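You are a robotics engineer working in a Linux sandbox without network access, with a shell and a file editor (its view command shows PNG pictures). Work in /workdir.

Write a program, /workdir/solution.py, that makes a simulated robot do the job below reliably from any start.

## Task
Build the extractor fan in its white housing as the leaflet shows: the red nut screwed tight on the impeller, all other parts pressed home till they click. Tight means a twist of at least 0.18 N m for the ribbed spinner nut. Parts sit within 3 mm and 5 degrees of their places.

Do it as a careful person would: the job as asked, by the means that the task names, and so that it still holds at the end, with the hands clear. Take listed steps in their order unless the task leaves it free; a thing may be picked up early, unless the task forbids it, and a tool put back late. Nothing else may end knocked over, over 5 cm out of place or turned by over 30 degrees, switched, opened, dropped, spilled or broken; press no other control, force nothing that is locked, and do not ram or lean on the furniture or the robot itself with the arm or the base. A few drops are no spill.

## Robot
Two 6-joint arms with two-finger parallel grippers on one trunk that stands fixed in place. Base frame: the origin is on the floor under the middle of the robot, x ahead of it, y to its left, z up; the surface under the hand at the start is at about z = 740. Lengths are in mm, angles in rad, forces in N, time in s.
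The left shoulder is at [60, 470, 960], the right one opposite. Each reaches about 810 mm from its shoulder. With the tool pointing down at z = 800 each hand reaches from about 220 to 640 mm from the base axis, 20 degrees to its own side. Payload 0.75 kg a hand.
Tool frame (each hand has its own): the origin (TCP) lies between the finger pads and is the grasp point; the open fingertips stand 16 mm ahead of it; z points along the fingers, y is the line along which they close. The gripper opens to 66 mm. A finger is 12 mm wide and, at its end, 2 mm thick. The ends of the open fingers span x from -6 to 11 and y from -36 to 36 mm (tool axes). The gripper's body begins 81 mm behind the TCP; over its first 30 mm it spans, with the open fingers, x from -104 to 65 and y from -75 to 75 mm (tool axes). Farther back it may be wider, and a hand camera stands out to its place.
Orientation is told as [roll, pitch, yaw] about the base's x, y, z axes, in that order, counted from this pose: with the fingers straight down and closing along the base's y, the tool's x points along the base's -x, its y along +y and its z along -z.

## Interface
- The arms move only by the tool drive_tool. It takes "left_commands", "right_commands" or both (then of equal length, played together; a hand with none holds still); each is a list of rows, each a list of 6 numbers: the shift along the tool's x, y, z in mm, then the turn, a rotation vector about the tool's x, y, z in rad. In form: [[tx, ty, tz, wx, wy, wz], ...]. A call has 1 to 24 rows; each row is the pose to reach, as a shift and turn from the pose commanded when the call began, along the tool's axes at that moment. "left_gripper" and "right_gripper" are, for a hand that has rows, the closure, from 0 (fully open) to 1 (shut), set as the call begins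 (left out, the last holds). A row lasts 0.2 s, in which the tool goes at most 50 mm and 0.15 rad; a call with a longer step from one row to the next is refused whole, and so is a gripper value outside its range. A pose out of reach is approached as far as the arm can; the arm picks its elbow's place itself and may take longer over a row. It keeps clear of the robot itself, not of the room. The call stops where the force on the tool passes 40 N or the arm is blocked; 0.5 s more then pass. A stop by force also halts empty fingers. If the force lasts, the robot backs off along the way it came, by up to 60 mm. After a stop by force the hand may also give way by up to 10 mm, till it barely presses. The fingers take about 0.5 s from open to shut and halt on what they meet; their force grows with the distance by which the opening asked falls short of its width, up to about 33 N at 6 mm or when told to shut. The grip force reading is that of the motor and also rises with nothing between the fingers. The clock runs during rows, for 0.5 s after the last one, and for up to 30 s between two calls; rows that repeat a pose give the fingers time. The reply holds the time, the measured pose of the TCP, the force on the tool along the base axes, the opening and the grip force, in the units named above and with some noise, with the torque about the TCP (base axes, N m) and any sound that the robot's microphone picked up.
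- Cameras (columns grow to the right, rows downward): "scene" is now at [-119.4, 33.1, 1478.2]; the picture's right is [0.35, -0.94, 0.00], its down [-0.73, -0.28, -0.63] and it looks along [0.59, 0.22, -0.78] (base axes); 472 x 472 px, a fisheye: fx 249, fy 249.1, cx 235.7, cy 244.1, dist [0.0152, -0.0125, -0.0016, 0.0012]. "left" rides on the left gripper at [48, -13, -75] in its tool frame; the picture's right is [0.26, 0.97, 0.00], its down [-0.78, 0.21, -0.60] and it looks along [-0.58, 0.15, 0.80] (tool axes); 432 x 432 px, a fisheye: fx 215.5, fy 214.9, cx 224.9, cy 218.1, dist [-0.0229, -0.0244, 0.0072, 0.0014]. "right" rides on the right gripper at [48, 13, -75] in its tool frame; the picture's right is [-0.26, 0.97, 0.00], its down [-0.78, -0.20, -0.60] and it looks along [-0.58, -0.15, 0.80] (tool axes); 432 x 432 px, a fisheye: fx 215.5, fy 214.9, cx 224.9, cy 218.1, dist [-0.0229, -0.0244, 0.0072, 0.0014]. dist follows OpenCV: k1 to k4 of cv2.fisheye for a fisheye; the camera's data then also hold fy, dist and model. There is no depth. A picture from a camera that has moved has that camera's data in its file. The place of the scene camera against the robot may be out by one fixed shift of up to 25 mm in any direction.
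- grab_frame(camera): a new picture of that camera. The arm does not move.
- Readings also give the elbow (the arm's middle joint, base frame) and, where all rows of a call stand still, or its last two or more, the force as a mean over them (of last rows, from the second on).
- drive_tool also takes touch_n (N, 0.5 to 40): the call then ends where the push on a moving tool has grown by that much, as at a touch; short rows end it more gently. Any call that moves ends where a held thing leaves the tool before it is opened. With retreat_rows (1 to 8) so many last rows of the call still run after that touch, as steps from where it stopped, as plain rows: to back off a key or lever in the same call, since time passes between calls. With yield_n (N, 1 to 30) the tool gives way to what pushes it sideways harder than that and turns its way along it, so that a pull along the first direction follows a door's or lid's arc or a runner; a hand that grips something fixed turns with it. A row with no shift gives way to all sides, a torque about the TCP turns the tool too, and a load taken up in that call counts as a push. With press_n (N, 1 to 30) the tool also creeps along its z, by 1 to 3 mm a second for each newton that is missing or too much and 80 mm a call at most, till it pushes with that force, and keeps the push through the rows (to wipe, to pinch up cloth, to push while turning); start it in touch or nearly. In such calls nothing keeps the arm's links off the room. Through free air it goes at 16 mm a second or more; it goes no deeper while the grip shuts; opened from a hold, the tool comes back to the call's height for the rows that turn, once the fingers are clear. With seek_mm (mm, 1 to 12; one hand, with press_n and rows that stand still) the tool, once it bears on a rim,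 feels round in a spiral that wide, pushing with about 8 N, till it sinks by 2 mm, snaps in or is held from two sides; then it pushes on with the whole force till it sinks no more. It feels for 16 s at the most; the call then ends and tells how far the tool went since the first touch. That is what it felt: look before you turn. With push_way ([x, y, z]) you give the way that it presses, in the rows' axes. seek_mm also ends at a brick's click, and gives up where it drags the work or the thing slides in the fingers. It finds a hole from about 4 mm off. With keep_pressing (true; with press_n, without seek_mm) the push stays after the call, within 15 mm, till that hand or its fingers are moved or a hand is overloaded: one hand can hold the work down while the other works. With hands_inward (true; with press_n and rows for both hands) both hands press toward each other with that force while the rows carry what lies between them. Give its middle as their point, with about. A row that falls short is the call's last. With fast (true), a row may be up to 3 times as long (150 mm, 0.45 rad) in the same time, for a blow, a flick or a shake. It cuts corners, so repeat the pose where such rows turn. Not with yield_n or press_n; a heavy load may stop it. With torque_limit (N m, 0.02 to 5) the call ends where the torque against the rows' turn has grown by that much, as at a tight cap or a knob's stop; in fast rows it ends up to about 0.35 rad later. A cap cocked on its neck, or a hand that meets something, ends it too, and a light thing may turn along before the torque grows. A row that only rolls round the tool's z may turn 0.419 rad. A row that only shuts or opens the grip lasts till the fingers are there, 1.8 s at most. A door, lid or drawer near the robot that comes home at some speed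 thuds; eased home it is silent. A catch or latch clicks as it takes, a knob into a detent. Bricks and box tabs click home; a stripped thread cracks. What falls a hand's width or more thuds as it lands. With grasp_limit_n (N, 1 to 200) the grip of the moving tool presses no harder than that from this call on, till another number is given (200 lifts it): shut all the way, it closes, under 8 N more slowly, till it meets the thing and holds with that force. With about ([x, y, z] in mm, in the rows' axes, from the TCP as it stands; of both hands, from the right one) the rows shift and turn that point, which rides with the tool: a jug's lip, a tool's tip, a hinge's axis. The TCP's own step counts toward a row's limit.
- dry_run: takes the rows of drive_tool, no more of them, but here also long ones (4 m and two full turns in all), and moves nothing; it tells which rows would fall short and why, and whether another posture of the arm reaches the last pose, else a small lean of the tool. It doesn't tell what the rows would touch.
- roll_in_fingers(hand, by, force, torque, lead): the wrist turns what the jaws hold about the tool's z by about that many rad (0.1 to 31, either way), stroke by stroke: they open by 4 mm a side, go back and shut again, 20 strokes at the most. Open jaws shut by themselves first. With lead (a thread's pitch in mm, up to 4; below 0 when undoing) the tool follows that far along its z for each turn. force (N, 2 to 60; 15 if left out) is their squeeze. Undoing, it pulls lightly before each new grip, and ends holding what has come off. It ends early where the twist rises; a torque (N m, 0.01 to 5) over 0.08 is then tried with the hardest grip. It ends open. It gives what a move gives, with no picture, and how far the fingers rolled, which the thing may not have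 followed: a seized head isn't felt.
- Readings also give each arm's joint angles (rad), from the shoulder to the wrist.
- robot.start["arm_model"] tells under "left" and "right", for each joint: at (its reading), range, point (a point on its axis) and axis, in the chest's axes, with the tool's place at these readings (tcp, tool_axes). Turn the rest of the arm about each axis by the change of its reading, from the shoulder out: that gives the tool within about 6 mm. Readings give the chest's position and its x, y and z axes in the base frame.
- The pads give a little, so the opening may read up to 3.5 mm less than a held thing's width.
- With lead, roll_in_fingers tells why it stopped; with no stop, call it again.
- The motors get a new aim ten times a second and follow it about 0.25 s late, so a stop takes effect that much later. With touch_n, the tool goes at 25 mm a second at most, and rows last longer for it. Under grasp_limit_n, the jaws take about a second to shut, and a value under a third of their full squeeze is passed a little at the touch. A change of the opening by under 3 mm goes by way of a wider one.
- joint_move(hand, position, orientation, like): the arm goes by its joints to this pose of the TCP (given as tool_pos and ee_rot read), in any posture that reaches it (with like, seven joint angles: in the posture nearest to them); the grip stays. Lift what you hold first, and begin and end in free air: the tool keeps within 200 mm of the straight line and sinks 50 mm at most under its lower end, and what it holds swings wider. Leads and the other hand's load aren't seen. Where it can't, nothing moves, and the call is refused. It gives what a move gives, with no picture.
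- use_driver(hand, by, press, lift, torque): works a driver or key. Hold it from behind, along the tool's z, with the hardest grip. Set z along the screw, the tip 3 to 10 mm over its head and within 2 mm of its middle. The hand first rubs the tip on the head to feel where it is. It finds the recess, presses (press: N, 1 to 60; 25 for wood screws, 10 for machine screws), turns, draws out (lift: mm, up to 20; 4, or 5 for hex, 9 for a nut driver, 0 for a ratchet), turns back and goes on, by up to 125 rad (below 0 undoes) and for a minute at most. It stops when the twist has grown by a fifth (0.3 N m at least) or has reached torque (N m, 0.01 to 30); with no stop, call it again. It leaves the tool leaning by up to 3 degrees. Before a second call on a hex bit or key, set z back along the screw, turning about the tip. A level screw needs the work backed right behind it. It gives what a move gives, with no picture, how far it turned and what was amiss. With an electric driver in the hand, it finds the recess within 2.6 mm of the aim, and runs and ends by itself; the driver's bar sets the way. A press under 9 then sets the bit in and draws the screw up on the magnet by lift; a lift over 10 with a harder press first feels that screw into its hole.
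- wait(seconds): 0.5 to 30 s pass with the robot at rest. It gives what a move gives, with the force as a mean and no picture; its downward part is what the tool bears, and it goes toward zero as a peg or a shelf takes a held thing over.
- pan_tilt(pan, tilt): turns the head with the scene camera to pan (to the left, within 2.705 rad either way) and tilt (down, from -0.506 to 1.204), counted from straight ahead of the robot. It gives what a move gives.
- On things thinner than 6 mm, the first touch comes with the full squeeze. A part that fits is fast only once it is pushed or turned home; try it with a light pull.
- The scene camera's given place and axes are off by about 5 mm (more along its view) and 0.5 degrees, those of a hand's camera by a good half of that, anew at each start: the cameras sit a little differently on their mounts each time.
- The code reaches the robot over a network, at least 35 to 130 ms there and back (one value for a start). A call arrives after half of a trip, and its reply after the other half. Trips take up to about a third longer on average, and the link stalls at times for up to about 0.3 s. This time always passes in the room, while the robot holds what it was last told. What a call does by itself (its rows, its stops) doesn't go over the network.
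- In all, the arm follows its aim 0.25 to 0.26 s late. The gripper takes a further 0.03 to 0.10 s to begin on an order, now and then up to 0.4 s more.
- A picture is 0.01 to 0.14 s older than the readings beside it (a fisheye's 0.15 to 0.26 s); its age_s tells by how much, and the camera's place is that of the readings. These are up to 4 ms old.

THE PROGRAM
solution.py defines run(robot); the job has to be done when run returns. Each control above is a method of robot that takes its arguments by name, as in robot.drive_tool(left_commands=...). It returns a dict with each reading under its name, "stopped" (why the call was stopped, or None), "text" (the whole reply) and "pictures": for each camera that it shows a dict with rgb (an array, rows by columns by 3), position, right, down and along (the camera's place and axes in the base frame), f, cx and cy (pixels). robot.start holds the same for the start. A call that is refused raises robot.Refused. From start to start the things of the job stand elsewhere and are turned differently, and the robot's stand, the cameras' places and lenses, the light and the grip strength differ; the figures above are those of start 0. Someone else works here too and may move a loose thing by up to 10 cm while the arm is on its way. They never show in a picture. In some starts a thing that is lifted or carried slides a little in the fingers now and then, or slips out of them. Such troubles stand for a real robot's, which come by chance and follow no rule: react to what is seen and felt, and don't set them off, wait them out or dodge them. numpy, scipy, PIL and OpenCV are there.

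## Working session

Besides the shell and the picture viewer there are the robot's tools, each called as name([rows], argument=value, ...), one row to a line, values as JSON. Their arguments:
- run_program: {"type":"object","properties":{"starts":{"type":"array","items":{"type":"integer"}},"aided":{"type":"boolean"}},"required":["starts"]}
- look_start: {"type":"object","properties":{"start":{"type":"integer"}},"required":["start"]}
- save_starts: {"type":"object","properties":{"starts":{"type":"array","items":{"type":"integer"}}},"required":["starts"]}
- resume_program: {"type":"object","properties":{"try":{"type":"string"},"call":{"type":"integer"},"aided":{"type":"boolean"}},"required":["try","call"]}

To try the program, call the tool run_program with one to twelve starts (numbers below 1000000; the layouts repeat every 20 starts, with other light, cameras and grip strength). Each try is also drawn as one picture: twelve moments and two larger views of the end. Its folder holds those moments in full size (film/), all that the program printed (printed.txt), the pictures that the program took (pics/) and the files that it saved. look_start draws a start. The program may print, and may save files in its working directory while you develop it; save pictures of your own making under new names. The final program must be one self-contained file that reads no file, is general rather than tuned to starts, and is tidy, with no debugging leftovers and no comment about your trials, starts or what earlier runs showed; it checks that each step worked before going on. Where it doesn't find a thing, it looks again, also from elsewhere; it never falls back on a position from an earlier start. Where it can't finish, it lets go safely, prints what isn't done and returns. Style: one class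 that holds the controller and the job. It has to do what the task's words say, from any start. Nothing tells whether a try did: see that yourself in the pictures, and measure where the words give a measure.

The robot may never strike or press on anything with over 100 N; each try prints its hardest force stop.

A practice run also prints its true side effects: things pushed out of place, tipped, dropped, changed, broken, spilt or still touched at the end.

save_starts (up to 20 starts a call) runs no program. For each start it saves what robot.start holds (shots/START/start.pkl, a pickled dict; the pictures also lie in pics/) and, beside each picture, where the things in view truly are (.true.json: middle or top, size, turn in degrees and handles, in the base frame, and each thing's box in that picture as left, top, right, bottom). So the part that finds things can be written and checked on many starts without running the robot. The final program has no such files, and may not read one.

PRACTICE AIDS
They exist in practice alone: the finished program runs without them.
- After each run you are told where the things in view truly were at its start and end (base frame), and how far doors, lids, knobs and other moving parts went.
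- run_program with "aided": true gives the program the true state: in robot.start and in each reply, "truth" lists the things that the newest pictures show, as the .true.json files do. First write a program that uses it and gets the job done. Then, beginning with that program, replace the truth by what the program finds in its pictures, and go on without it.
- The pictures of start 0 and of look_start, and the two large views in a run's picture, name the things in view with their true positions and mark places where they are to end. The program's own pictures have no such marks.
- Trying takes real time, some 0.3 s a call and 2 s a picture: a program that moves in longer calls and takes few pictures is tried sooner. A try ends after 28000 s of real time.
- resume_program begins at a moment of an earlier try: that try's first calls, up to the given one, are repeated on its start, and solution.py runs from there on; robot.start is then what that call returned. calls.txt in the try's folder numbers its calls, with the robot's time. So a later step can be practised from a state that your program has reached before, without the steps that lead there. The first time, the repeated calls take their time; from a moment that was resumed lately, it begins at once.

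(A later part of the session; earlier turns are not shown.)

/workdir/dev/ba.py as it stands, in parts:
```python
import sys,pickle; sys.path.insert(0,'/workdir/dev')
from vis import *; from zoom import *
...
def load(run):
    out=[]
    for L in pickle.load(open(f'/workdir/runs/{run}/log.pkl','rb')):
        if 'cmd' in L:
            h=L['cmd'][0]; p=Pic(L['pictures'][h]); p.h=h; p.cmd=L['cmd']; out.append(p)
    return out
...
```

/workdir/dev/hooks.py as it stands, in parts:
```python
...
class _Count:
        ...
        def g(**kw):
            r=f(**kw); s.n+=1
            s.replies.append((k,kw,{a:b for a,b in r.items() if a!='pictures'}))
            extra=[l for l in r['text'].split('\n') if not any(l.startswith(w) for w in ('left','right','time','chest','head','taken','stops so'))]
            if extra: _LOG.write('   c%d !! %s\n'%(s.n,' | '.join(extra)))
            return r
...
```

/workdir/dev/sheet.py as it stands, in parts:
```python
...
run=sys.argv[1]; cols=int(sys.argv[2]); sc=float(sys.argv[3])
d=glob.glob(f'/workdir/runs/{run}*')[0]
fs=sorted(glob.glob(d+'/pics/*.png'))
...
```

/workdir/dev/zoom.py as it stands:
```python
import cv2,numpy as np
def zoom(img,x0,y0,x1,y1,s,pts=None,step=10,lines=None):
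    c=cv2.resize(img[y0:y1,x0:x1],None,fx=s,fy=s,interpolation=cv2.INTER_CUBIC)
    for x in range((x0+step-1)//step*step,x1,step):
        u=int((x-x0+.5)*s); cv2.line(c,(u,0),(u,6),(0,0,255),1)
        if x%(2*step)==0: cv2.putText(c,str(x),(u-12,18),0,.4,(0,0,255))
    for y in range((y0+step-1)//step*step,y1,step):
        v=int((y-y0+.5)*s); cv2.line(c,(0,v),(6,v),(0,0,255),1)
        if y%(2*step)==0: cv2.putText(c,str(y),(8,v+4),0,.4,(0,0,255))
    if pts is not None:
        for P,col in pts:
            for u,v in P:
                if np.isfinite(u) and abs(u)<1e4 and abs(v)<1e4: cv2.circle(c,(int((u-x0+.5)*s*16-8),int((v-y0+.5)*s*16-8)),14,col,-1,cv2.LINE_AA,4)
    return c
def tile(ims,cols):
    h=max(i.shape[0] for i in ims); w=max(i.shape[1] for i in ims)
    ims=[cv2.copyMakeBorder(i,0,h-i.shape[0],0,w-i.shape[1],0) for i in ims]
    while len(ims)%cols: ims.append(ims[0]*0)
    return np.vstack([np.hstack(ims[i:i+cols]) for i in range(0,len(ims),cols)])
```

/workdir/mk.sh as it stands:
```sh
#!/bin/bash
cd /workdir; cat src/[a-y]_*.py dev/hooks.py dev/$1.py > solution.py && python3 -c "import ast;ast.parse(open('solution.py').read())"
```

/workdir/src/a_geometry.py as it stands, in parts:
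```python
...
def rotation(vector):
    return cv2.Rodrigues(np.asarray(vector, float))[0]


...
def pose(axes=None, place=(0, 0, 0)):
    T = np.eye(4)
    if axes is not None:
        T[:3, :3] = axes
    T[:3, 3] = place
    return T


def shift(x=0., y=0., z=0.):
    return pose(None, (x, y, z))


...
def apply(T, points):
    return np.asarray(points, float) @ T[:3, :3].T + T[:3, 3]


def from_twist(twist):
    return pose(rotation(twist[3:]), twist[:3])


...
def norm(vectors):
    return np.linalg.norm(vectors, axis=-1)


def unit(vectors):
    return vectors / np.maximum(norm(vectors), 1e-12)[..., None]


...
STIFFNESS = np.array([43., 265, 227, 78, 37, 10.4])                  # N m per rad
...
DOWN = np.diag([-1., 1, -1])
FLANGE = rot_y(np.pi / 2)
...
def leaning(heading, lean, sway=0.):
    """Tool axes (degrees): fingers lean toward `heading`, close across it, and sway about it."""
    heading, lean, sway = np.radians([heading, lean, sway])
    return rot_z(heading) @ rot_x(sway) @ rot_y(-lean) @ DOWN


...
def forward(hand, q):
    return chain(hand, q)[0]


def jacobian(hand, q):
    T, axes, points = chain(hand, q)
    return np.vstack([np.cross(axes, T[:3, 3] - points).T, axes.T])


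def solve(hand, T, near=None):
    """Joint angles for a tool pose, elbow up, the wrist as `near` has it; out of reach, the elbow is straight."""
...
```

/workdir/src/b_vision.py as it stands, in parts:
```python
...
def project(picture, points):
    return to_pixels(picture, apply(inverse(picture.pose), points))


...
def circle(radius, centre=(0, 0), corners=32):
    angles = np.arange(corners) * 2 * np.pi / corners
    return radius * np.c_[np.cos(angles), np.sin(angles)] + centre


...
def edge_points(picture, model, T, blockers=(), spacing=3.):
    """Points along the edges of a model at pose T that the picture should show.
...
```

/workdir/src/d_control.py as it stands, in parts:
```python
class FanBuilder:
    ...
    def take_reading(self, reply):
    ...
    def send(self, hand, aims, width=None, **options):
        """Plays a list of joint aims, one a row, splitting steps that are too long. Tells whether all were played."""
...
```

```bash
cd /workdir; head -8 runs/007_start0/log.txt | cut -c1-220; python3 - <<'E'
import re,numpy as np,cv2
rows=[]
for l in open('runs/007_start0/log.txt'):
    p=l.split()
    if len(p)>3 and p[2] in 'SW':
        a=[np.array([float(x) for x in g.replace(',',' ').split()]) for g in re.findall(r'\[([^\]]*)\]',l)]
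        rows.append((p[2],float(p[0]),a))
n=len(rows)//2
img=np.full((600,1500,3),255,np.uint8)
for half in (0,1):
    R=rows[half*n:(half+1)*n]
    for j in range(6):
        amp=[1.,4,3,1.5,2,1.5][j]*16
        ox,oy=125+250*j,150+300*half
        f=lambda a,q:(int(ox+a/amp*110),int(oy-q/amp*110))
        cv2.line(img,f(-amp,-amp),f(amp,amp),(200,200,200)); cv2.line(img,f(-amp,0),f(amp,0),(200,200,200)); cv2.line(img,f(0,-amp),f(0,amp),(200,200,200))
        pts=[f(r[2][0][j],r[2][1][j]) for r in R]
        for a,b,r in zip(pts,pts[1:],R[1:]): cv2.line(img,a,b,(0,0,0)); cv2.circle(img,b,2,(0,0,255) if r[0]=='W' else (255,0,0),-1)
        cv2.putText(img,'j%d +-%d'%(j,amp),(ox-100,oy-120),0,.5,(0,0,0))
cv2.imwrite('v/a.png',img)
for r in rows[n-9:n]+rows[-9:]: print(r[0],r[1],r[2][0]-r[2][1],r[2][2])
E
```

```text
1.8 c1 JM [  0.82  -7.02 -17.42   2.43  -7.76  -0.88] [570.6, 2.8, 886.9]
3.4 c2 W [0. 0. 0. 0. 0. 0.] [-0.99  6.09 19.13 -2.22  2.98  0.6 ] [-12.9, 11.4, 0.2]
5.2 c3 W [0. 0. 0. 0. 0. 0.] [-0.77  5.93 19.57 -2.37  0.7   0.89] [-10.6, 9.6, 1.0]
6.8 c4 W [0. 0. 0. 0. 0. 0.] [-0.54  4.94 21.62 -2.53 -2.35  1.19] [-9.4, 8.7, 0.8]
7.8 c5 S [1.5  6.   4.5  2.25 3.   2.25] [ 0.07 12.23 18.24 -1.96 -0.26  2.86] [-9.6, 9.2, 0.8] [-0.82 13.21 17.42 -2.03 -0.03  2.34]
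8.8 c6 S [ 3.  12.   9.   4.5  6.   4.5] [ 0.42 22.53 17.23  3.33  7.47  3.51] [-13.7, 13.3, 0.5] [-0.82 22.21 17.42  2.97  6.97  2.34]
9.8 c7 S [ 4.5  18.   13.5   6.75  9.    6.75] [ 1.63 26.56 17.02  4.94  6.64  5.02] [0.2, -2.2, 2.6] [ 1.18 25.21 17.42  4.97  6.97  6.34]
10.9 c8 S [ 6. 24. 18.  9. 12.  9.] [ 4.07 33.41 31.34  8.95 11.39  8.51] [-16.1, 14.3, -0.4] [ 3.18 34.21 28.42  8.97 13.97  9.34]
S 46.0 [  2.92 -12.2   -0.41  -0.13  -6.1    2.21] [-7.2  5.1  0.3]
S 47.0 [  2.45  -6.24 -14.72   2.26   6.79   1.15] [-8.9  7.4  1.2]
W 48.1 [  2.21  -8.18 -10.87   2.48   2.88   0.75] [-7.2  7.4  0.1]
W 49.2 [  2.08  -7.99 -11.91   2.57   3.73   0.59] [-7.3  7.4  0.6]
W 50.8 [  2.2   -7.67 -12.88   2.47   4.38   0.76] [-7.7  6.4  1.4]
W 53.4 [  1.82  -8.68 -12.23   2.76   3.74   0.24] [-5.7  5.   1.2]
W 58.0 [  1.16 -10.17 -12.36   2.48   5.36   0.74] [-5.1  4.1  0.9]
W 66.7 [  0.89 -12.29 -12.84   0.66   3.98   0.91] [-1.2  2.2  1.8]
W 83.2 [  0.02 -16.54  -9.79  -0.2    0.16   2.39] [-2.3  1.1  1. ]
S 128.8 [ 2.44 -3.04 -4.15 -2.15  7.03  6.15] [-0.6 -0.5  3.1]
S 129.8 [ 0.3  -6.28  0.01  3.82  5.94 -1.39] [-0.6 -0.2  2.8]
W 130.9 [ 0.3  -6.97  0.3   3.54  4.29  0.74] [-1.  -1.2  2.5]
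W 132.0 [ 0.13 -6.41 -2.13  3.53  6.16  0.63] [-0.8 -0.2  2.4]
W 133.6 [ 0.09 -8.52 -1.3   3.89  4.46  0.36] [-2.4  0.1  2.1]
W 136.2 [-0.29 -9.35 -1.57  4.22  3.57 -0.22] [-1.7  0.7  1.4]
W 140.8 [ -1.58 -10.07  -2.76   4.76   3.54  -1.8 ] [-2.4  1.7  0.7]
W 149.4 [ -1.4  -11.93  -3.35   4.9    1.97  -0.73] [-2.2  2.3  1.1]
W 166.0 [ -2.58 -14.71  -3.76   5.24   2.18  -1.07] [-1.3  1.4  0.5]
```

View /workdir/v/a.png

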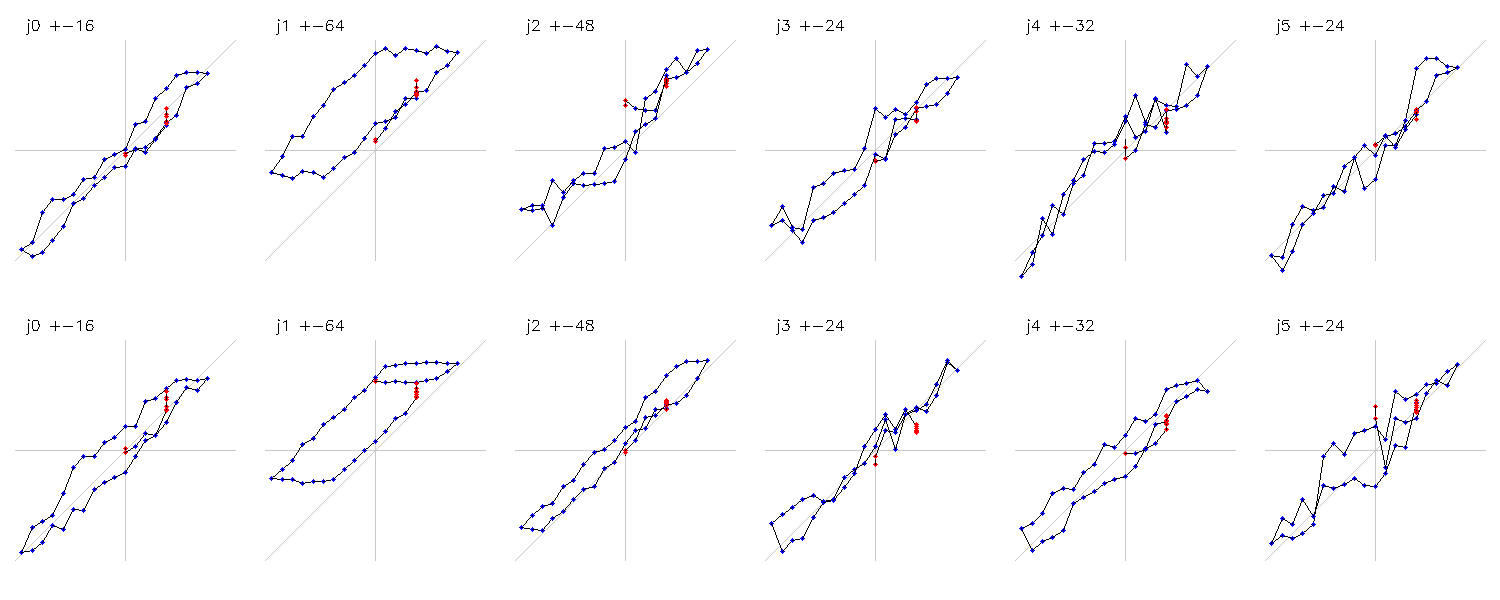

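```bash
cd /workdir; cat > dev/e5.py <<'E'
def experiment(b):
    h='left'; arm=b.arms[h]
    def jm(T):
        e=Rotation.from_matrix(T[:3,:3]@DOWN).as_euler('xyz')
        r=b.robot.joint_move(hand=h,position=T[:3,3].tolist(),orientation=e.tolist()); b.take_reading(r); arm.aim=solve(h,T)
        b.note('JM',(arm.aim-arm.q)*1e3, r['left_tool_pos'])
    def rec(tag):
        r=b.reply; w=np.r_[r['left_force'],np.array(r['left_moment'])*1e3]
        b.note(tag,(arm.aim-a0)*1e3,(arm.q-a0)*1e3,-jacobian(h,arm.q).T@w/STIFFNESS)
    for T in (pose(leaning(-42,38),[575,0,900]),):
        jm(T); a0=arm.aim.copy()
        for k in range(8): b.send(h,[a0]*2); rec('Z')
        for k in range(8): b.send(h,[a0+1e-4*k]*2); rec('T')
        for k in range(14): b.send(h,[a0+np.eye(6)[0]*2e-3*k]*2); rec('0')
        a=arm.aim.copy()
        for k in range(14): b.send(h,[a+np.eye(6)[4]*3e-3*k]*2); rec('4')
        a=arm.aim.copy()
        for k in range(14): b.send(h,[a+np.eye(6)[1]*3e-3*k]*2); rec('1')
        a=arm.aim.copy()
        for k in range(14): b.send(h,[a+np.eye(6)[5]*3e-3*k]*6); rec('5')
E
./mk.sh e5
```

```text
(no output)
```

run_program(starts=[0])

```text
start 0: the program ran to its end; ended at 85 s after 73 calls; force stops 0; side effects: none; picture: runs/008_start0/film.png
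truly, at the start (base frame, mm): fan impeller middle [629.0, 205.0, 753.0], turned -88.0 degrees; fan motor middle [433.0, 157.0, 776.0], turned -91.0 degrees; ribbed spinner nut middle [580.0, -434.0, 748.0], turned -77.0 degrees; capacitor middle [575.0, -363.0, 752.0], turned -86.0 degrees; timer module middle [680.0, -317.0, 752.0], turned -70.0 degrees; switch module middle [716.0, -268.0, 752.0], turned -90.0 degrees; fan cover middle [512.0, -214.0, 761.0], turned -115.0 degrees; grille slat middle [502.0, 326.0, 760.0], turned -85.0 degrees; grille slat middle [530.0, 329.0, 760.0], turned -85.0 degrees; grille slat middle [558.0, 331.0, 760.0], turned -85.0 degrees; grille slat middle [586.0, 333.0, 760.0], turned -85.0 degrees; grille slat middle [614.0, 336.0, 760.0], turned -85.0 degrees
truly, at the end (base frame, mm): fan impeller middle [629.0, 205.0, 753.0], turned -88.0 degrees; fan motor middle [433.0, 157.0, 776.0], turned -91.0 degrees; ribbed spinner nut middle [580.0, -434.0, 748.0], turned -77.0 degrees; capacitor middle [575.0, -363.0, 752.0], turned -86.0 degrees; timer module middle [680.0, -317.0, 752.0], turned -70.0 degrees; switch module middle [716.0, -268.0, 752.0], turned -90.0 degrees; fan cover middle [512.0, -214.0, 761.0], turned -115.0 degrees; grille slat middle [502.0, 326.0, 760.0], turned -85.0 degrees; grille slat middle [530.0, 329.0, 760.0], turned -85.0 degrees; grille slat middle [558.0, 331.0, 760.0], turned -85.0 degrees; grille slat middle [586.0, 333.0, 760.0], turned -85.0 degrees; grille slat middle [614.0, 336.0, 760.0], turned -85.0 degrees; leaflet middle [835.0, 65.0, 873.0], turned -82.0 degrees; slat stand middle [558.0, 331.0, 748.0], turned -85.0 degrees
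```

```bash
cd /workdir; cat > dev/tab.py <<'E'
import re,numpy as np,sys
for l in open(sys.argv[1]):
    p=l.split()
    a=[np.array([float(x) for x in g.replace(',',' ').split()]) for g in re.findall(r'\[([^\]]*)\]',l)]
    if len(a)==3: print(p[2],' | '.join(' '.join('%3.0f'%x for x in v) for v in a))
E
python3 dev/tab.py runs/008_start0/log.txt
```

```text
Z   0   0   0   0   0   0 |  -1   7  18  -2   3   1 |   6  -5 -16   0 -84  -2
Z   0   0   0   0   0   0 |  -1   7  17  -3   4   1 |  -6  -5 -15  -1 -76  -2
Z   0   0   0   0   0   0 |  -0   6  19  -3   1   1 |  11  -4 -14   1 -71  -2
Z   0   0   0   0   0   0 |  -0   7  17  -3   2   1 |   1  -1 -11  -0 -65  -1
Z   0   0   0   0   0   0 |  -0   7  17  -3   1   2 |  -7   0  -9  -1 -56  -0
Z   0   0   0   0   0   0 |  -0   8  15  -3   2   2 |  -1  -3 -11  -1 -56  -4
Z   0   0   0   0   0   0 |  -0   9  14  -3   3   2 |  10  -1  -9   1 -51  -2
Z   0   0   0   0   0   0 |  -0  10  12  -3   3   2 |  -2   0  -7  -0 -42   1
T   0   0   0   0   0   0 |  -0  10  11  -3   4   2 |  -6   3  -6  -1 -44  -2
T   0   0   0   0   0   0 |   0   8  17  -3  -3   2 |   3   0  -7   0 -41   2
T   0   0   0   0   0   0 |  -1   9  14   1   0  -3 |   4  -1  -6  -0 -36  -4
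T   0   0   0   0   0   0 |  -1  10  14   1  -0  -3 |   7   6  -1   0 -25  -2
T   0   0   0   0   0   0 |  -1   9  16   1  -2  -3 |  -3  -1  -6  -0 -36   1
T   0   0   0   0   0   0 |  -0   9  15   1  -1  -3 |  -7  -2  -8  -1 -40   2
T   1   1   1   1   1   1 |  -0   9  15   1  -1  -3 |   1   2  -4  -0 -29  -2
T   1   1   1   1   1   1 |  -0  10  15   0  -1  -2 |   2   1  -6  -0 -36  -1
0   0   0   0   0   0   0 |   0  11  11  -2  -3   1 | -21  -2 -10  -3 -50  -4
0   2   0   0   0   0   0 |   0  13   7  -3   1   3 |  -1   4   1  -0  -8   2
0   4   0   0   0   0   0 |   3  13   7  -3   1   2 |  26  -2  -9   3 -45  -1
0   6   0   0   0   0   0 |   4  16  -1  -2   8   1 |  -8  -1  -7  -1 -39  -1
0   8   0   0   0   0   0 |   8  13   3  -4   6   3 |   1   1  -2  -0 -17  -1
0  10   0   0   0   0   0 |   9  15   2  -5   5   5 |   8   1  -4   1 -27  -1
0  12   0   0   0   0   0 |  13  15   1 -10   7  13 |   1   6   4  -1   2  -1
0  14   0   0   0   0   0 |  13  16   1  -4   7   4 |  -5   2  -1  -0 -11  -2
0  16   0   0   0   0   0 |  13  17   0  -4   7   3 |   5   5   3   1   2   2
0  18   0   0   0   0   0 |  16  16   3  -4   6   4 |   4  -0  -6   0 -34   2
0  20   0   0   0   0   0 |  18  16   2  -7   6   8 |  12  -1  -9   1 -43  -3
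0  22   0   0   0   0   0 |  19  16   3  -5   9   5 |  -1  -7 -15   0 -65  -0
0  24   0   0   0   0   0 |  22  17  -0  -4  12   4 |   1  -5 -14  -0 -66  -1
0  26   0   0   0   0   0 |  26  17  -2  -4  13   7 |   2  -4 -13  -0 -63  -2
4  26   0   0   0   0   0 |  26  18  -3  -4  13   7 |  -9  -4 -12  -2 -58  -1
4  26   0   0   0   3   0 |  27  18  -4  -8  14  10 |   4  -2 -11  -0 -54  -3
4  26   0   0   0   6   0 |  27  19  -4  -8  14  10 |  -4   3   0  -1  -8  -1
4  26   0   0   0   9   0 |  27  18  10  -8   7  10 |  15   9  13   1  43  -2
4  26   0   0   0  12   0 |  27  17  -4  -1  23  -2 |   3  -8 -19   0 -88  -0
4  26   0   0   0  15   0 |  27  18  -6  -1  23  -2 |  -8   8  10   0  34   6
4  26   0   0   0  18   0 |  27  18  -3  -1  21  -2 |  -4  10  11   0  34   3
4  26   0   0   0  21   0 |  26  20   7   0  19  -4 |   8   8  12   1  44  -1
4  26   0   0   0  24   0 |  26  20   8   0  21  -2 | -13  -1  -2  -1  -6  -1
4  26   0   0   0  27   0 |  26  19   9   0  21  -3 |  -1   0  -1  -0  -3  -2
4  26   0   0   0  30   0 |  27  21  10  -1  23  -3 |  -4   7  12  -0  49   1
4  26   0   0   0  33   0 |  27  18  18  -1  33  -2 |  10  -7 -16   1 -68  -0
4  26   0   0   0  36   0 |  27  18  15  -1  34  -2 | -12  -9 -16  -1 -67  -2
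4  26   0   0   0  39   0 |  26  17  18   1  31  -4 |  11  -7 -13   1 -55  -3
1  26   0   0   0  39   0 |  26  18  15   1  33  -4 |   6  -6 -12   1 -51  -2
1  26   3   0   0  39   0 |  26  19  14   1  32  -4 |   5   7  10  -0  35  -2
1  26   6   0   0  39   0 |  26  20  12  -2  37  -1 |  -5  -2  -5  -0 -18   2
1  26   9   0   0  39   0 |  26  21  14  -1  36  -3 |   1   9  12   0  39  -0
1  26  12   0   0  39   0 |  26  20  15  -1  35  -3 |   7  -5 -14   1 -63   1
1  26  15   0   0  39   0 |  26  22  13  -1  35  -3 |  10  10  11   1  32  -1
1  26  18   0   0  39   0 |  26  24  19   6  37  -6 |  -9  -6 -18  -0 -82   2
1  26  21   0   0  39   0 |  26  28  16   4  40  -5 | -10  -1 -11  -0 -60   4
1  26  24   0   0  39   0 |  26  27  20   6  34  -6 |   6   5   2   1  -8   1
1  26  27   0   0  39   0 |  26  32  17   3  33  -4 |  12  -4 -14   1 -68  -3
1  26  30   0   0  39   0 |  26  37  13   1  39  -3 |   0   2  -5  -1 -34  -5
1  26  33   0   0  39   0 |  26  43  14   2  37  -5 |   8  -3  -7   1 -38  -2
1  26  36   0   0  39   0 |  26  50   3  -5  43   7 |  21   0  -7   3 -40   4
1  26  39   0   0  39   0 |  26  51   6  -5  38   8 |  -1   9  10  -1  30   1
5  26  39   0   0  39   0 |  26  52   6  -5  39   8 |   7   9   9   1  24  -0
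5  26  39   0   0  39   3 |  26  51   9  -4  37   5 |   2   7   7  -0  19  -2
5  26  39   0   0  39   6 |  26  51  11  -4  35   5 | -11   3   3  -2   6   1
5  26  39   0   0  39   9 |  27  52  10   3  37   6 |   3   4   1   1  -8   2
5  26  39   0   0  39  12 |  27  56   2  -2  43  16 |   0  -5 -18  -0 -88  -2
5  26  39   0   0  39  15 |  27  55   4  -2  40  16 | -10  -2 -10  -2 -50   0
5  26  39   0   0  39  18 |  27  58  -1  -2  45  16 |  11  -2  -8   1 -43  -4
5  26  39   0   0  39  21 |  27  58  -0  -3  44  25 | -10   3   0  -1 -10   2
5  26  39   0   0  39  24 |  27  57   2  -3  42  24 |  -8   1  -1  -0 -13   5
5  26  39   0   0  39  27 |  27  57   3  -1  41  23 |   2   7   9   1  30   4
5  26  39   0   0  39  30 |  27  59   1  -3  43  26 |   4   6   8   1  26   4
5  26  39   0   0  39  33 |  27  58   3  -3  42  34 |  -4  -4  -9   1 -39   6
5  26  39   0   0  39  36 |  27  58   3  -3  42  34 |  -4  -3  -8   0 -32   2
5  26  39   0   0  39  39 |  26  59   3   1  43  30 | -10   4   8  -1  30   1
```

```bash
cd /workdir; cat > dev/e5.py <<'E'
def experiment(b):
    h='left'; arm=b.arms[h]
    def jm(T):
        e=Rotation.from_matrix(T[:3,:3]@DOWN).as_euler('xyz')
        r=b.robot.joint_move(hand=h,position=T[:3,3].tolist(),orientation=e.tolist()); b.take_reading(r); arm.aim=solve(h,T)
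    def rec(tag):
        r=b.reply
        b.note(tag,(arm.aim-a0)*1e3,(arm.q-a0)*1e3,np.r_[r['left_force'],(forward(h,arm.q)-forward(h,a0))[:3,3]*10])
    for T in (pose(leaning(-42,38),[575,0,900]),):
        jm(T); a0=arm.aim.copy()
        for k in range(14): jm(forward(h,a0+np.eye(6)[0]*2e-3*k)); rec('J0')
        a=arm.aim.copy()
        for k in range(14): jm(forward(h,a+np.eye(6)[4]*3e-3*k)); rec('J4')
        a=arm.aim.copy()
        for k in range(14): b.send(h,[a+np.eye(6)[0]*2e-3*k]*2,touch_n=30); rec('t0')
        a=arm.aim.copy()
        for k in range(14): b.send(h,[a-np.eye(6)[0]*2e-3*k]*2,yield_n=30); rec('y0')
E
./mk.sh e5
```

```text
(no output)
```

run_program(starts=[0])

```text
start 0: the program ran to its end; ended at 52 s after 57 calls; force stops 0; side effects: none; picture: runs/009_start0/film.png
truly, at the start (base frame, mm): fan impeller middle [629.0, 205.0, 753.0], turned -88.0 degrees; fan motor middle [433.0, 157.0, 776.0], turned -91.0 degrees; ribbed spinner nut middle [580.0, -434.0, 748.0], turned -77.0 degrees; capacitor middle [575.0, -363.0, 752.0], turned -86.0 degrees; timer module middle [680.0, -317.0, 752.0], turned -70.0 degrees; switch module middle [716.0, -268.0, 752.0], turned -90.0 degrees; fan cover middle [512.0, -214.0, 761.0], turned -115.0 degrees; grille slat middle [502.0, 326.0, 760.0], turned -85.0 degrees; grille slat middle [530.0, 329.0, 760.0], turned -85.0 degrees; grille slat middle [558.0, 331.0, 760.0], turned -85.0 degrees; grille slat middle [586.0, 333.0, 760.0], turned -85.0 degrees; grille slat middle [614.0, 336.0, 760.0], turned -85.0 degrees
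truly, at the end (base frame, mm): fan impeller middle [629.0, 205.0, 753.0], turned -88.0 degrees; fan motor middle [433.0, 157.0, 776.0], turned -91.0 degrees; ribbed spinner nut middle [580.0, -434.0, 748.0], turned -77.0 degrees; capacitor middle [575.0, -363.0, 752.0], turned -86.0 degrees; timer module middle [680.0, -317.0, 752.0], turned -70.0 degrees; switch module middle [716.0, -268.0, 752.0], turned -90.0 degrees; fan cover middle [512.0, -214.0, 761.0], turned -115.0 degrees; grille slat middle [502.0, 326.0, 760.0], turned -85.0 degrees; grille slat middle [530.0, 329.0, 760.0], turned -85.0 degrees; grille slat middle [558.0, 331.0, 760.0], turned -85.0 degrees; grille slat middle [586.0, 333.0, 760.0], turned -85.0 degrees; grille slat middle [614.0, 336.0, 760.0], turned -85.0 degrees; leaflet middle [835.0, 65.0, 873.0], turned -82.0 degrees; slat stand middle [558.0, 331.0, 748.0], turned -85.0 degrees
```

```bash
cd /workdir; python3 dev/tab.py runs/009_start0/log.txt; grep '!!' runs/009_start0/log.txt | head -5 | cut -c1-300; head -5 runs/009_start0/calls.txt
```

```text
J0   0   0   0  -0   0   0 |  -1   6  20  -2   2   1 | -14  12   0 -41  25 -127
J0   2   0   0  -0   0   0 |   0   8  16  -5   2   5 | -13  12  -0 -33  24 -124
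J0   4   0   0  -0   0   0 |   3   9  16  -7   0   9 | -15  13   1 -20  32 -125
J0   6   0   0   0   0  -0 |   5  10  12  -6   5   7 | -15  14  -0  -8  46 -123
J0   8   0   0  -0   0  -0 |   6  16  -3  -4  13   3 |  -6   6   1   6  44 -116
J0  10   0   0   0   0  -0 |  10  15  -0  -7  12   8 |  -4   3   1  18  61 -117
J0  12   0   0   0  -0   0 |  10  17  11   4  -3  -2 |   8  -8   3  28  72 -156
J0  14   0   0  -0   0   0 |  10  16  15   3  -7  -1 |   1  -1   2  29  76 -167
J0  16   0   0   0   0  -0 |  13  17  14   2  -7   1 |   7  -6   2  41  88 -171
J0  18   0   0  -0   0   0 |  15  16  18  -0  -9   4 |  -4   2   1  48 100 -172
J0  20   0   0  -0   0  -0 |  16  17  15   2  -6  -1 | -11   9  -1  56 108 -172
J0  22   0   0   0   0  -0 |  21  16  16  -3  -8   2 |  -5   3   1  71 125 -170
J0  24   0   0  -0   0   0 |  23  16  18  -4  -9   4 | -12  10  -1  78 134 -172
J0  26   0   0   0   0   0 |  24  16  16  -6  -7   6 | -11   8  -0  84 140 -167
J4  26   0   0   0   0   0 |  25  16  15  -6  -7   7 |  -4   3  -1  87 142 -166
J4  26   0   0   0   3   0 |  25  18   4  -0  10  -3 | -14  12  -1  88 151 -152
J4  26   0   0   0   6   0 |  25  18   3  -0  10  -2 |   4  -3   2  89 151 -152
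J4  26   0   0   0   9   0 |  25  18   4  -1   9  -2 |   6  -6   3  89 152 -155
J4  26   0   0   0  12   0 |  25  18   5  -0  14  -3 |  -5   4   0  81 156 -159
J4  26   0   0   0  15   0 |  25  18   5  -0  14  -3 |  -2   3   1  81 156 -160
J4  26   0   0   0  18   0 |  25  18   5  -0  13  -3 |   0  -0   0  81 156 -162
J4  26   0   0   0  21   0 |  25  17   9  -1  14  -2 |   8  -7   2  76 164 -173
J4  26   0   0   0  24   0 |  25  17  11  -1  15  -2 |  -2   2  -0  73 167 -178
J4  26   0   0   0  27   0 |  25  18   9  -1  16  -2 |   6  -6   1  74 167 -183
J4  26   0   0   0  30   0 |  25  16  11   3  32  -3 | -14  13  -2  55 189 -197
J4  26   0   0   0  33   0 |  25  16  11   3  32  -3 |  -3   3   1  55 189 -197
J4  26   0   0   0  36   0 |  25  16  11   3  32  -3 |  -3   2   0  55 189 -197
J4  26   0   0   0  39   0 |  25  18   8   3  38  -3 |  -7   7  -0  50 192 -202
t0  26   0   0   0  39   0 |  25  18   8   3  38  -3 |  -6   6  -1  50 192 -202
t0  28   0   0   0  39   0 |  25  19   5   1  42   1 |  -8   7  -0  50 194 -203
t0  30   0   0   0  39   0 |  28  18   8  -1  41   4 | -13  11  -1  58 206 -204
t0  32   0   0   0  39   0 |  30  17   8  -2  41   6 | -10   9  -0  64 214 -202
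t0  34   0   0   0  39   0 |  33  19   6  -5  42   5 |  -8   6   0  77 226 -202
t0  36   0   0   0  39   0 |  36  19   5  -7  43   5 |  -0  -0   0  88 238 -200
t0  38   0   0   0  39   0 |  39  18   6  -9  41   9 |   5  -6   2 100 254 -202
t0  40   0   0   0  39   0 |  39  20   9  -2  36   0 |   7  -6   1 111 262 -215
t0  42   0   0   0  39   0 |  41  19  13  -0  34  -1 |   8  -7   3 116 277 -224
t0  44   0   0   0  39   0 |  43  19  15  -2  33   2 |   0  -1   2 124 287 -230
t0  46   0   0   0  39   0 |  45  19  15  -3  32   5 |   3  -2   2 131 296 -230
t0  48   0   0   0  39   0 |  45  17  18   5  31  -3 |   1  -3   1 136 306 -230
t0  50   0   0   0  39   0 |  46  19  14   4  35  -2 |   2  -3   2 140 311 -232
t0  52   0   0   0  39   0 |  50  19  15   1  34   2 |  -7   4   1 153 328 -233
y0  52   0   0   0  39   0 |  50  17  18   3  31   0 |  -5   4  -0 154 328 -232
y0  50   0   0   0  39   0 |  50  18  18   2  31   0 |   4  -3   2 155 328 -233
y0  48   0   0   0  39   0 |  49  17  19   4  30  -3 |  -2   2  -0 154 328 -234
y0  46   0   0   0  39   0 |  46  20  13   7  35  -8 |   0   0   1 142 311 -235
y0  44   0   0   0  39   0 |  45  19   9  -4  39   2 | -12  11  -2 131 294 -216
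y0  42   0   0   0  39   0 |  45  19   8  -5  39   3 |  -4   5  -0 130 292 -216
y0  40   0   0   0  39   0 |  42  19   9  -4  40   2 | -12   9  -1 117 280 -216
y0  38   0   0   0  39   0 |  42  20   8  -4  41  -0 |  -3   3   0 115 276 -215
y0  36   0   0   0  39   0 |  39  21   6  -3  40   1 |   3  -3   2 109 261 -213
y0  34   0   0   0  39   0 |  37  21  10  -3  36   1 |   6  -4   2  99 252 -226
y0  32   0   0   0  39   0 |  35  20  14  -1  33   0 |   5  -4   2  88 243 -231
y0  30   0   0   0  39   0 |  32  21   9   2  37  -4 |  -3   3  -0  77 230 -231
y0  28   0   0   0  39   0 |  29  23   7   4  38  -3 |  -2   1   1  70 218 -233
y0  26   0   0   0  39   0 |  27  21  11   4  36  -4 |  -1   1   1  56 207 -233
1 1.8 s joint_move
2 2.6 s joint_move
3 3.4 s joint_move
4 4.4 s joint_move
5 5.2 s joint_move
```

```bash
cd /workdir; cat > dev/t5.py <<'E'
import re,pickle,sys
exec(open('src/a_geometry.py').read())
np.set_printoptions(precision=2,suppress=True,linewidth=200)
h='left'; A=[];Q=[];C=[]
for run in ('007','008','009'):
    d=pickle.load(open(f'runs/{run}_start0/dump.pkl','rb'))
    for k,kw,r in d['replies']:
        if k=='joint_move': T=pose(Rotation.from_euler('xyz',kw['orientation']).as_matrix()@DOWN,kw['position'])
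        elif k=='drive_tool': T=T@from_twist(np.array(kw['left_commands'][-1]))
        else: continue
        M=pose(Rotation.from_euler('xyz',r['left_ee_rot']).as_matrix()@DOWN,r['left_tool_pos'])
        C.append(T);Q.append(solve(h,M));A.append(solve(h,T))
A=np.array(A);Q=np.array(Q)
def play(a,w):
    o=[a[0]]
    for x in a[1:]: o.append(np.clip(o[-1],x-w,x+w))
    return np.array(o)
def score(P):
    return np.array([min(np.std((Q[:,j]-play(P[:,j],w))) for w in (0,1e-3,2e-3,3e-3,5e-3,8e-3))*1e3 for j in (0,2,3,4,5)])
print('none',score(A))
def orth(M):
    u,_,v=np.linalg.svd(M); return u@v
for step in (.005,.01,.02,np.radians(.5),np.radians(1)):
  rd=lambda x:np.round(x/step)*step
  for pre,nm in ((np.eye(3),'tool'),(DOWN,'down'),(FLANGE.T,'fl')):
    for name,f in (('euler',lambda R:Rotation.from_euler('xyz',rd(Rotation.from_matrix(R).as_euler('xyz'))).as_matrix()),('quat',lambda R:Rotation.from_quat(rd(Rotation.from_matrix(R).as_quat())).as_matrix()),('rv',lambda R:rotation(rd(Rotation.from_matrix(R).as_rotvec()))),('mat',lambda R:orth(rd(R)))):
        P=np.array([solve(h,pose(f(T[:3,:3]@pre)@pre.T,T[:3,3])) for T in C])
        s=score(P)
        if s[2]<score(A)[2]*1.0: print(step,nm,name,s)
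pickle.dump((C,A,Q),open('/tmp/caq.pkl','wb'))
E
python3 dev/t5.py
```

```text
none [1.38 6.03 3.41 4.93 4.04]
0.005 down euler [1.48 6.02 3.33 5.08 4.26]
```

```bash
cd /workdir; cat > dev/e5.py <<'E'
def experiment(b):
    h='left'; arm=b.arms[h]
    def jm(T):
        e=Rotation.from_matrix(T[:3,:3]@DOWN).as_euler('xyz')
        r=b.robot.joint_move(hand=h,position=T[:3,3].tolist(),orientation=e.tolist()); b.take_reading(r); arm.aim=solve(h,T)
    def rec(tag):
        r=b.reply
        b.note(tag,(arm.aim-a0)*1e3,(arm.q-arm.aim)*1e3,np.r_[r['left_force'],(forward(h,arm.q)-forward(h,arm.aim))[:3,3]*10])
    for T in (pose(leaning(-41.3,38.7,1.1),[575,0,900]),):
        jm(T); a0=arm.aim.copy(); back=np.array([.02,.07,.04,.03,.04,.03])
        for k in range(6): a=a0; b.send(h,[a-back,a-back,a-back/2,a,a,a]); rec('R')
        for k in range(8): a=a0+1e-4*k; b.send(h,[a-back,a-back,a-back/2,a,a,a]); rec('T')
        for k in range(16): a=a0+np.eye(6)[0]*2e-3*k; b.send(h,[a-back,a-back,a-back/2,a,a,a]); rec('0')
        for k in range(16): a=a0+np.eye(6)[5]*2e-3*k; b.send(h,[a-back,a-back,a-back/2,a,a,a]); rec('5')
        for k in range(16): a=solve(h,shift(z=-.3*k)@T); b.send(h,[a-back,a-back,a-back/2,a,a,a]); rec('z')
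E
./mk.sh e5
```

```text
(no output)
```

run_program(starts=[0])

```text
start 0: the program ran to its end; ended at 126 s after 63 calls; force stops 0; side effects: none; picture: runs/010_start0/film.png
truly, at the start (base frame, mm): fan impeller middle [629.0, 205.0, 753.0], turned -88.0 degrees; fan motor middle [433.0, 157.0, 776.0], turned -91.0 degrees; ribbed spinner nut middle [580.0, -434.0, 748.0], turned -77.0 degrees; capacitor middle [575.0, -363.0, 752.0], turned -86.0 degrees; timer module middle [680.0, -317.0, 752.0], turned -70.0 degrees; switch module middle [716.0, -268.0, 752.0], turned -90.0 degrees; fan cover middle [512.0, -214.0, 761.0], turned -115.0 degrees; grille slat middle [502.0, 326.0, 760.0], turned -85.0 degrees; grille slat middle [530.0, 329.0, 760.0], turned -85.0 degrees; grille slat middle [558.0, 331.0, 760.0], turned -85.0 degrees; grille slat middle [586.0, 333.0, 760.0], turned -85.0 degrees; grille slat middle [614.0, 336.0, 760.0], turned -85.0 degrees
truly, at the end (base frame, mm): fan impeller middle [629.0, 205.0, 753.0], turned -88.0 degrees; fan motor middle [433.0, 157.0, 776.0], turned -91.0 degrees; ribbed spinner nut middle [580.0, -434.0, 748.0], turned -77.0 degrees; capacitor middle [575.0, -363.0, 752.0], turned -86.0 degrees; timer module middle [680.0, -317.0, 752.0], turned -70.0 degrees; switch module middle [716.0, -268.0, 752.0], turned -90.0 degrees; fan cover middle [512.0, -214.0, 761.0], turned -115.0 degrees; grille slat middle [502.0, 326.0, 760.0], turned -85.0 degrees; grille slat middle [530.0, 329.0, 760.0], turned -85.0 degrees; grille slat middle [558.0, 331.0, 760.0], turned -85.0 degrees; grille slat middle [586.0, 333.0, 760.0], turned -85.0 degrees; grille slat middle [614.0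, 336.0, 760.0], turned -85.0 degrees; leaflet middle [835.0, 65.0, 873.0], turned -82.0 degrees; slat stand middle [558.0, 331.0, 748.0], turned -85.0 degrees
```

```bash
cd /workdir; python3 dev/tab.py runs/010_start0/log.txt
```

```text
R   0   0   0   0   0   0 |  -3   9  -3   3   2  -7 |  -2   2   1 -14 -12 -51
R   0   0   0   0   0   0 |  -5   4   7   5  -5 -10 |   1  -1   3 -23 -14 -49
R   0   0   0   0   0   0 |  -6   4   5   1  -3  -8 |   1  -2   3 -32 -23 -49
R   0   0   0   0   0   0 |  -2  11  -2   5   1  -6 |  -4   5   1 -10  -3 -70
R   0   0   0   0   0   0 |  -2   5   8  -2  -2  -5 |   0  -1   2 -23  -3 -62
R   0   0   0   0   0   0 |  -1  17  -5  -4   5  -4 |  -2   1   2 -17  -5 -105
T   0   0   0   0   0   0 |  -3   4  19   5 -16  -8 |   2  -1   2 -22  -3 -87
T   0   0   0   0   0   0 |  -2  11  -8   1   3  -5 |   2  -1   3  -7 -14 -49
T   0   0   0   0   0   0 |  -5   6   6   4   3 -10 |  -3   2   2 -35 -10 -66
T   0   0   0   0   0   0 |  -4  15  -6   3  -1  -7 |   4  -3   4 -14 -21 -76
T   0   0   0   0   0   0 |  -2  17 -11  -1  10  -2 |  -5   3   2 -13  -7 -84
T   0   0   0   0   0   0 |  -4   7   2   6  -5  -7 |   2  -1   3 -14 -12 -54
T   1   1   1   1   1   1 |  -3   6   3  -3  -3  -4 |   3  -3   3 -24 -17 -53
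T   1   1   1   1   1   1 |  -4   9   2   0  -6  -7 |   2  -2   2 -21 -22 -66
0   0   0   0   0   0   0 |  -1   9   4  -4  -3  -2 |   2  -2   3 -14  -4 -74
0   2   0   0   0   0   0 |  -3   9   2  -4   1  -2 |  -3   3   2 -26 -12 -74
0   4   0   0   0   0   0 |  -3  15 -13   3   8  -5 |   3  -2   3 -11 -16 -60
0   6   0   0   0   0   0 |  -3  11  -1  -4   6  -1 |  -7   6   1 -26  -9 -78
0   8   0   0   0   0   0 |   0  14 -11  -5   2   1 |   1  -0   3   2 -11 -53
0  10   0   0   0   0   0 |  -0  27 -33  -0  18   2 |  -5   5   1  12 -14 -74
0  12   0   0   0   0   0 |   2   8  -4  -8   4   5 |   2  -2   3  -3   3 -44
0  14   0   0   0   0   0 |  -1   6  10   1  -8  -2 |  -3   2   1 -10   5 -76
0  16   0   0   0   0   0 |  -2  20  -8  -4   5  -2 |   2  -2   2 -19 -13 -114
0  18   0   0   0   0   0 |  -4  11   2   1   2  -6 |  -8   6   2 -27 -10 -85
0  20   0   0   0   0   0 |  -3   4  14   1 -12  -8 |   3  -2   3 -23  -8 -74
0  22   0   0   0   0   0 |  -3  -0  11   2  -3  -4 |   2  -2   2 -24  -3 -41
0  24   0   0   0   0   0 |  -0   1   3  -6  -2   2 |   2  -2   2 -10  -4 -22
0  26   0   0   0   0   0 |  -5   3   6   3  -3  -9 |   1  -0   3 -29 -19 -45
0  28   0   0   0   0   0 |  -5  17 -15  -1   8  -4 |  -2   1   0 -17 -28 -68
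0  30   0   0   0   0   0 |  -2   7   0  -6   1  -0 |  -2   1   2 -22 -15 -49
5   0   0   0   0   0   0 |  -3  12 -14  -4   6  -2 |   1  -2   2 -12 -28 -36
5   0   0   0   0   0   2 |   0  12  -0  -3   2   2 |  -3   3   1  -8   6 -82
5   0   0   0   0   0   4 |  -2  14  -3   0   1  -3 |  -2   2   2 -12  -6 -87
5   0   0   0   0   0   6 |  -4   4   2   1   2 -10 |   2  -2   3 -25 -13 -41
5   0   0   0   0   0   8 |   2  10  -4  -5  -1   2 |   3  -3   3   8   4 -52
5   0   0   0   0   0  10 |  -2   4   9   2  -5  -7 |   1  -1   2 -18  -3 -56
5   0   0   0   0   0  12 |  -0  -0  27  -5 -21   3 |   2  -2   3 -23   6 -86
5   0   0   0   0   0  14 |  -5   2  19   1 -14  -7 |   2  -2   1 -34 -14 -73
5   0   0   0   0   0  16 |  -1  -9  31  -3 -16  -4 |   2  -2   4 -30  13 -48
5   0   0   0   0   0  18 |  -3   3   6   3   1  -7 |   2  -2   2 -23  -2 -46
5   0   0   0   0   0  20 |  -1  11  -7   6   4  -7 |  -1   1   2  -0  -1 -52
5   0   0   0   0   0  22 |  -1   2  11  -1  -6  -5 |   3  -2   2 -17   0 -54
5   0   0   0   0   0  24 |  -5  17 -18   2   6  -8 |  -2   2   2 -11 -32 -52
5   0   0   0   0   0  26 |  -2  16 -17  -3  13  -5 |  -6   6   0 -10 -14 -59
5   0   0   0   0   0  28 |   1   7  10  -5  -1   4 |  -8   7   1 -16  16 -92
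5   0   0   0   0   0  30 |  -0   4   8   1  -8  -1 |   2  -2   2  -6   3 -50
z   0   0   0   0   0   0 |  -6   3  12   5  -7 -11 |   2  -4   3 -34 -17 -61
z   0   0   1   0  -1  -0 |  -3  10  -7  -3   6  -2 |   1  -1   3 -16 -16 -45
z   0   0   1   0  -2  -0 |  -4  14  -8  -2   5  -5 |   2  -3   2 -19 -20 -66
z   0   1   2   0  -2  -0 |  -0   3   9  -4  -3   1 |   3  -3   3 -16   3 -53
z   0   1   2   0  -3  -0 |   1  -6  22  -5 -12   3 |   1  -1   2 -15  17 -41
z   0   1   3   0  -4  -0 |   1  -8  23  -5 -12   3 |   0  -1   3 -16  16 -25
z   0   1   3   0  -5  -0 |  -1   6  -7  -1   9  -1 |   1  -2   2  -7  -3 -20
z   0   2   4   0  -6  -0 |  -3   6   6  -0  -7  -2 |   2   1   3 -17 -11 -62
z   0   2   4   0  -6  -0 |  -1  -4  24  -4 -10  -1 |   3  -4   3 -30  11 -63
z   0   2   5   0  -7  -0 |   1   3  19  -3   2   2 | -16  14  -0 -29  33 -105
z   0   2   6   0  -8  -1 |  -2  11 -12  -2  10  -4 |   2  -2   2 -10 -13 -36
z   0   3   6   0  -9  -1 |  -1  -8  25  -5 -13  -3 |  -0  -2   2 -27   7 -36
z   0   3   7   0  -9  -1 |  -4  14  -5   1   8  -7 |  -3   2   1 -26 -10 -88
z   0   3   7   1 -10  -1 |   3   9   4  -9  -0   4 |   3  -3   3  -6  13 -76
z   0   3   8   1 -11  -1 |  -0   4   6  -5  -4  -2 |   1  -1   3 -12  -2 -44
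z   0   4   8   1 -12  -1 |  -2   1  21   1  -9  -3 |  -7   5   1 -29  10 -80
```

```bash
cd /workdir; cat > dev/lib.py <<'E'
import sys,glob,pickle,os
sys.path.insert(0,'/workdir/dev')
for f in sorted(glob.glob('/workdir/src/[a-y]_*.py')): exec(compile(open(f).read(),f,'exec'))
from zoom import tile
np.set_printoptions(precision=2,suppress=True,linewidth=200,legacy='1.25')
def load(run):
    d=pickle.load(open(glob.glob(f'/workdir/runs/{run}*')[0]+'/dump.pkl','rb'))
    P=[Record(**p) for p in d['pics']]
    for p in P: p.rgb=p.rgb.astype(np.float32)
    return P,d
def view(p,centre,half,size=400,up=(0,0,1),marks=(),gain=1.):
    """pinhole crop looking at centre, half-size in mm, upright"""
    eye=p.pose[:3,3]; z=unit(np.asarray(centre,float)-eye); x=unit(np.cross(z,up)); y=np.cross(z,x); dist=norm(np.asarray(centre)-eye)
    u=(np.arange(size)+.5-size/2)/(size/2)*half
    X=np.asarray(centre)+u[None,:,None]*x+u[:,None,None]*y
    uv=project(p,X).astype(np.float32)
    im=cv2.remap(p.rgb,uv[...,0],uv[...,1],cv2.INTER_CUBIC)
    im=np.clip(255*(np.clip(im,0,255)/255)**(1/gain),0,255).astype(np.uint8)[...,::-1].copy()
    for pts,col in marks:
        d=np.asarray(pts)-eye
        if not len(d): continue
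        d=d/(d@z)[:,None]*dist
        for a,b in zip(d@x,d@y):
            if abs(a)<half and abs(b)<half: cv2.circle(im,(int((a/half+1)*size/2*16-8),int((b/half+1)*size/2*16-8)),12,col,-1,cv2.LINE_AA,4)
    cv2.putText(im,'%s%d d%d'%(getattr(p,'hand','s')[0],getattr(p,'index',0),dist),(2,12),0,.45,(0,255,255))
    return im
def show(ims,cols,name='a'): cv2.imwrite(f'/workdir/v/{name}.png',tile(ims,cols))
def outline(p,model,T,col=(0,255,0),blockers=(),spacing=2.):
    return (apply(T,edge_points(p,model,T,blockers,spacing).points),col)
E
cat > dev/t6.py <<'E'
from lib import *
P,d=load('006'); H=d['state']['housing']; print(H[:3,3],len(P))
ims=[view(P[i],[433,157,778],45) for i in (20,22,23)]+[view(P[i],H[:3,3]+[0,0,-40],45) for i in (16,17,18)]+[view(P[i],[629,205,755],50) for i in (24,25,26)]
show(ims,3)
E
python3 dev/t6.py
```

```text
[574.25  -1.43 805.84] 36
```

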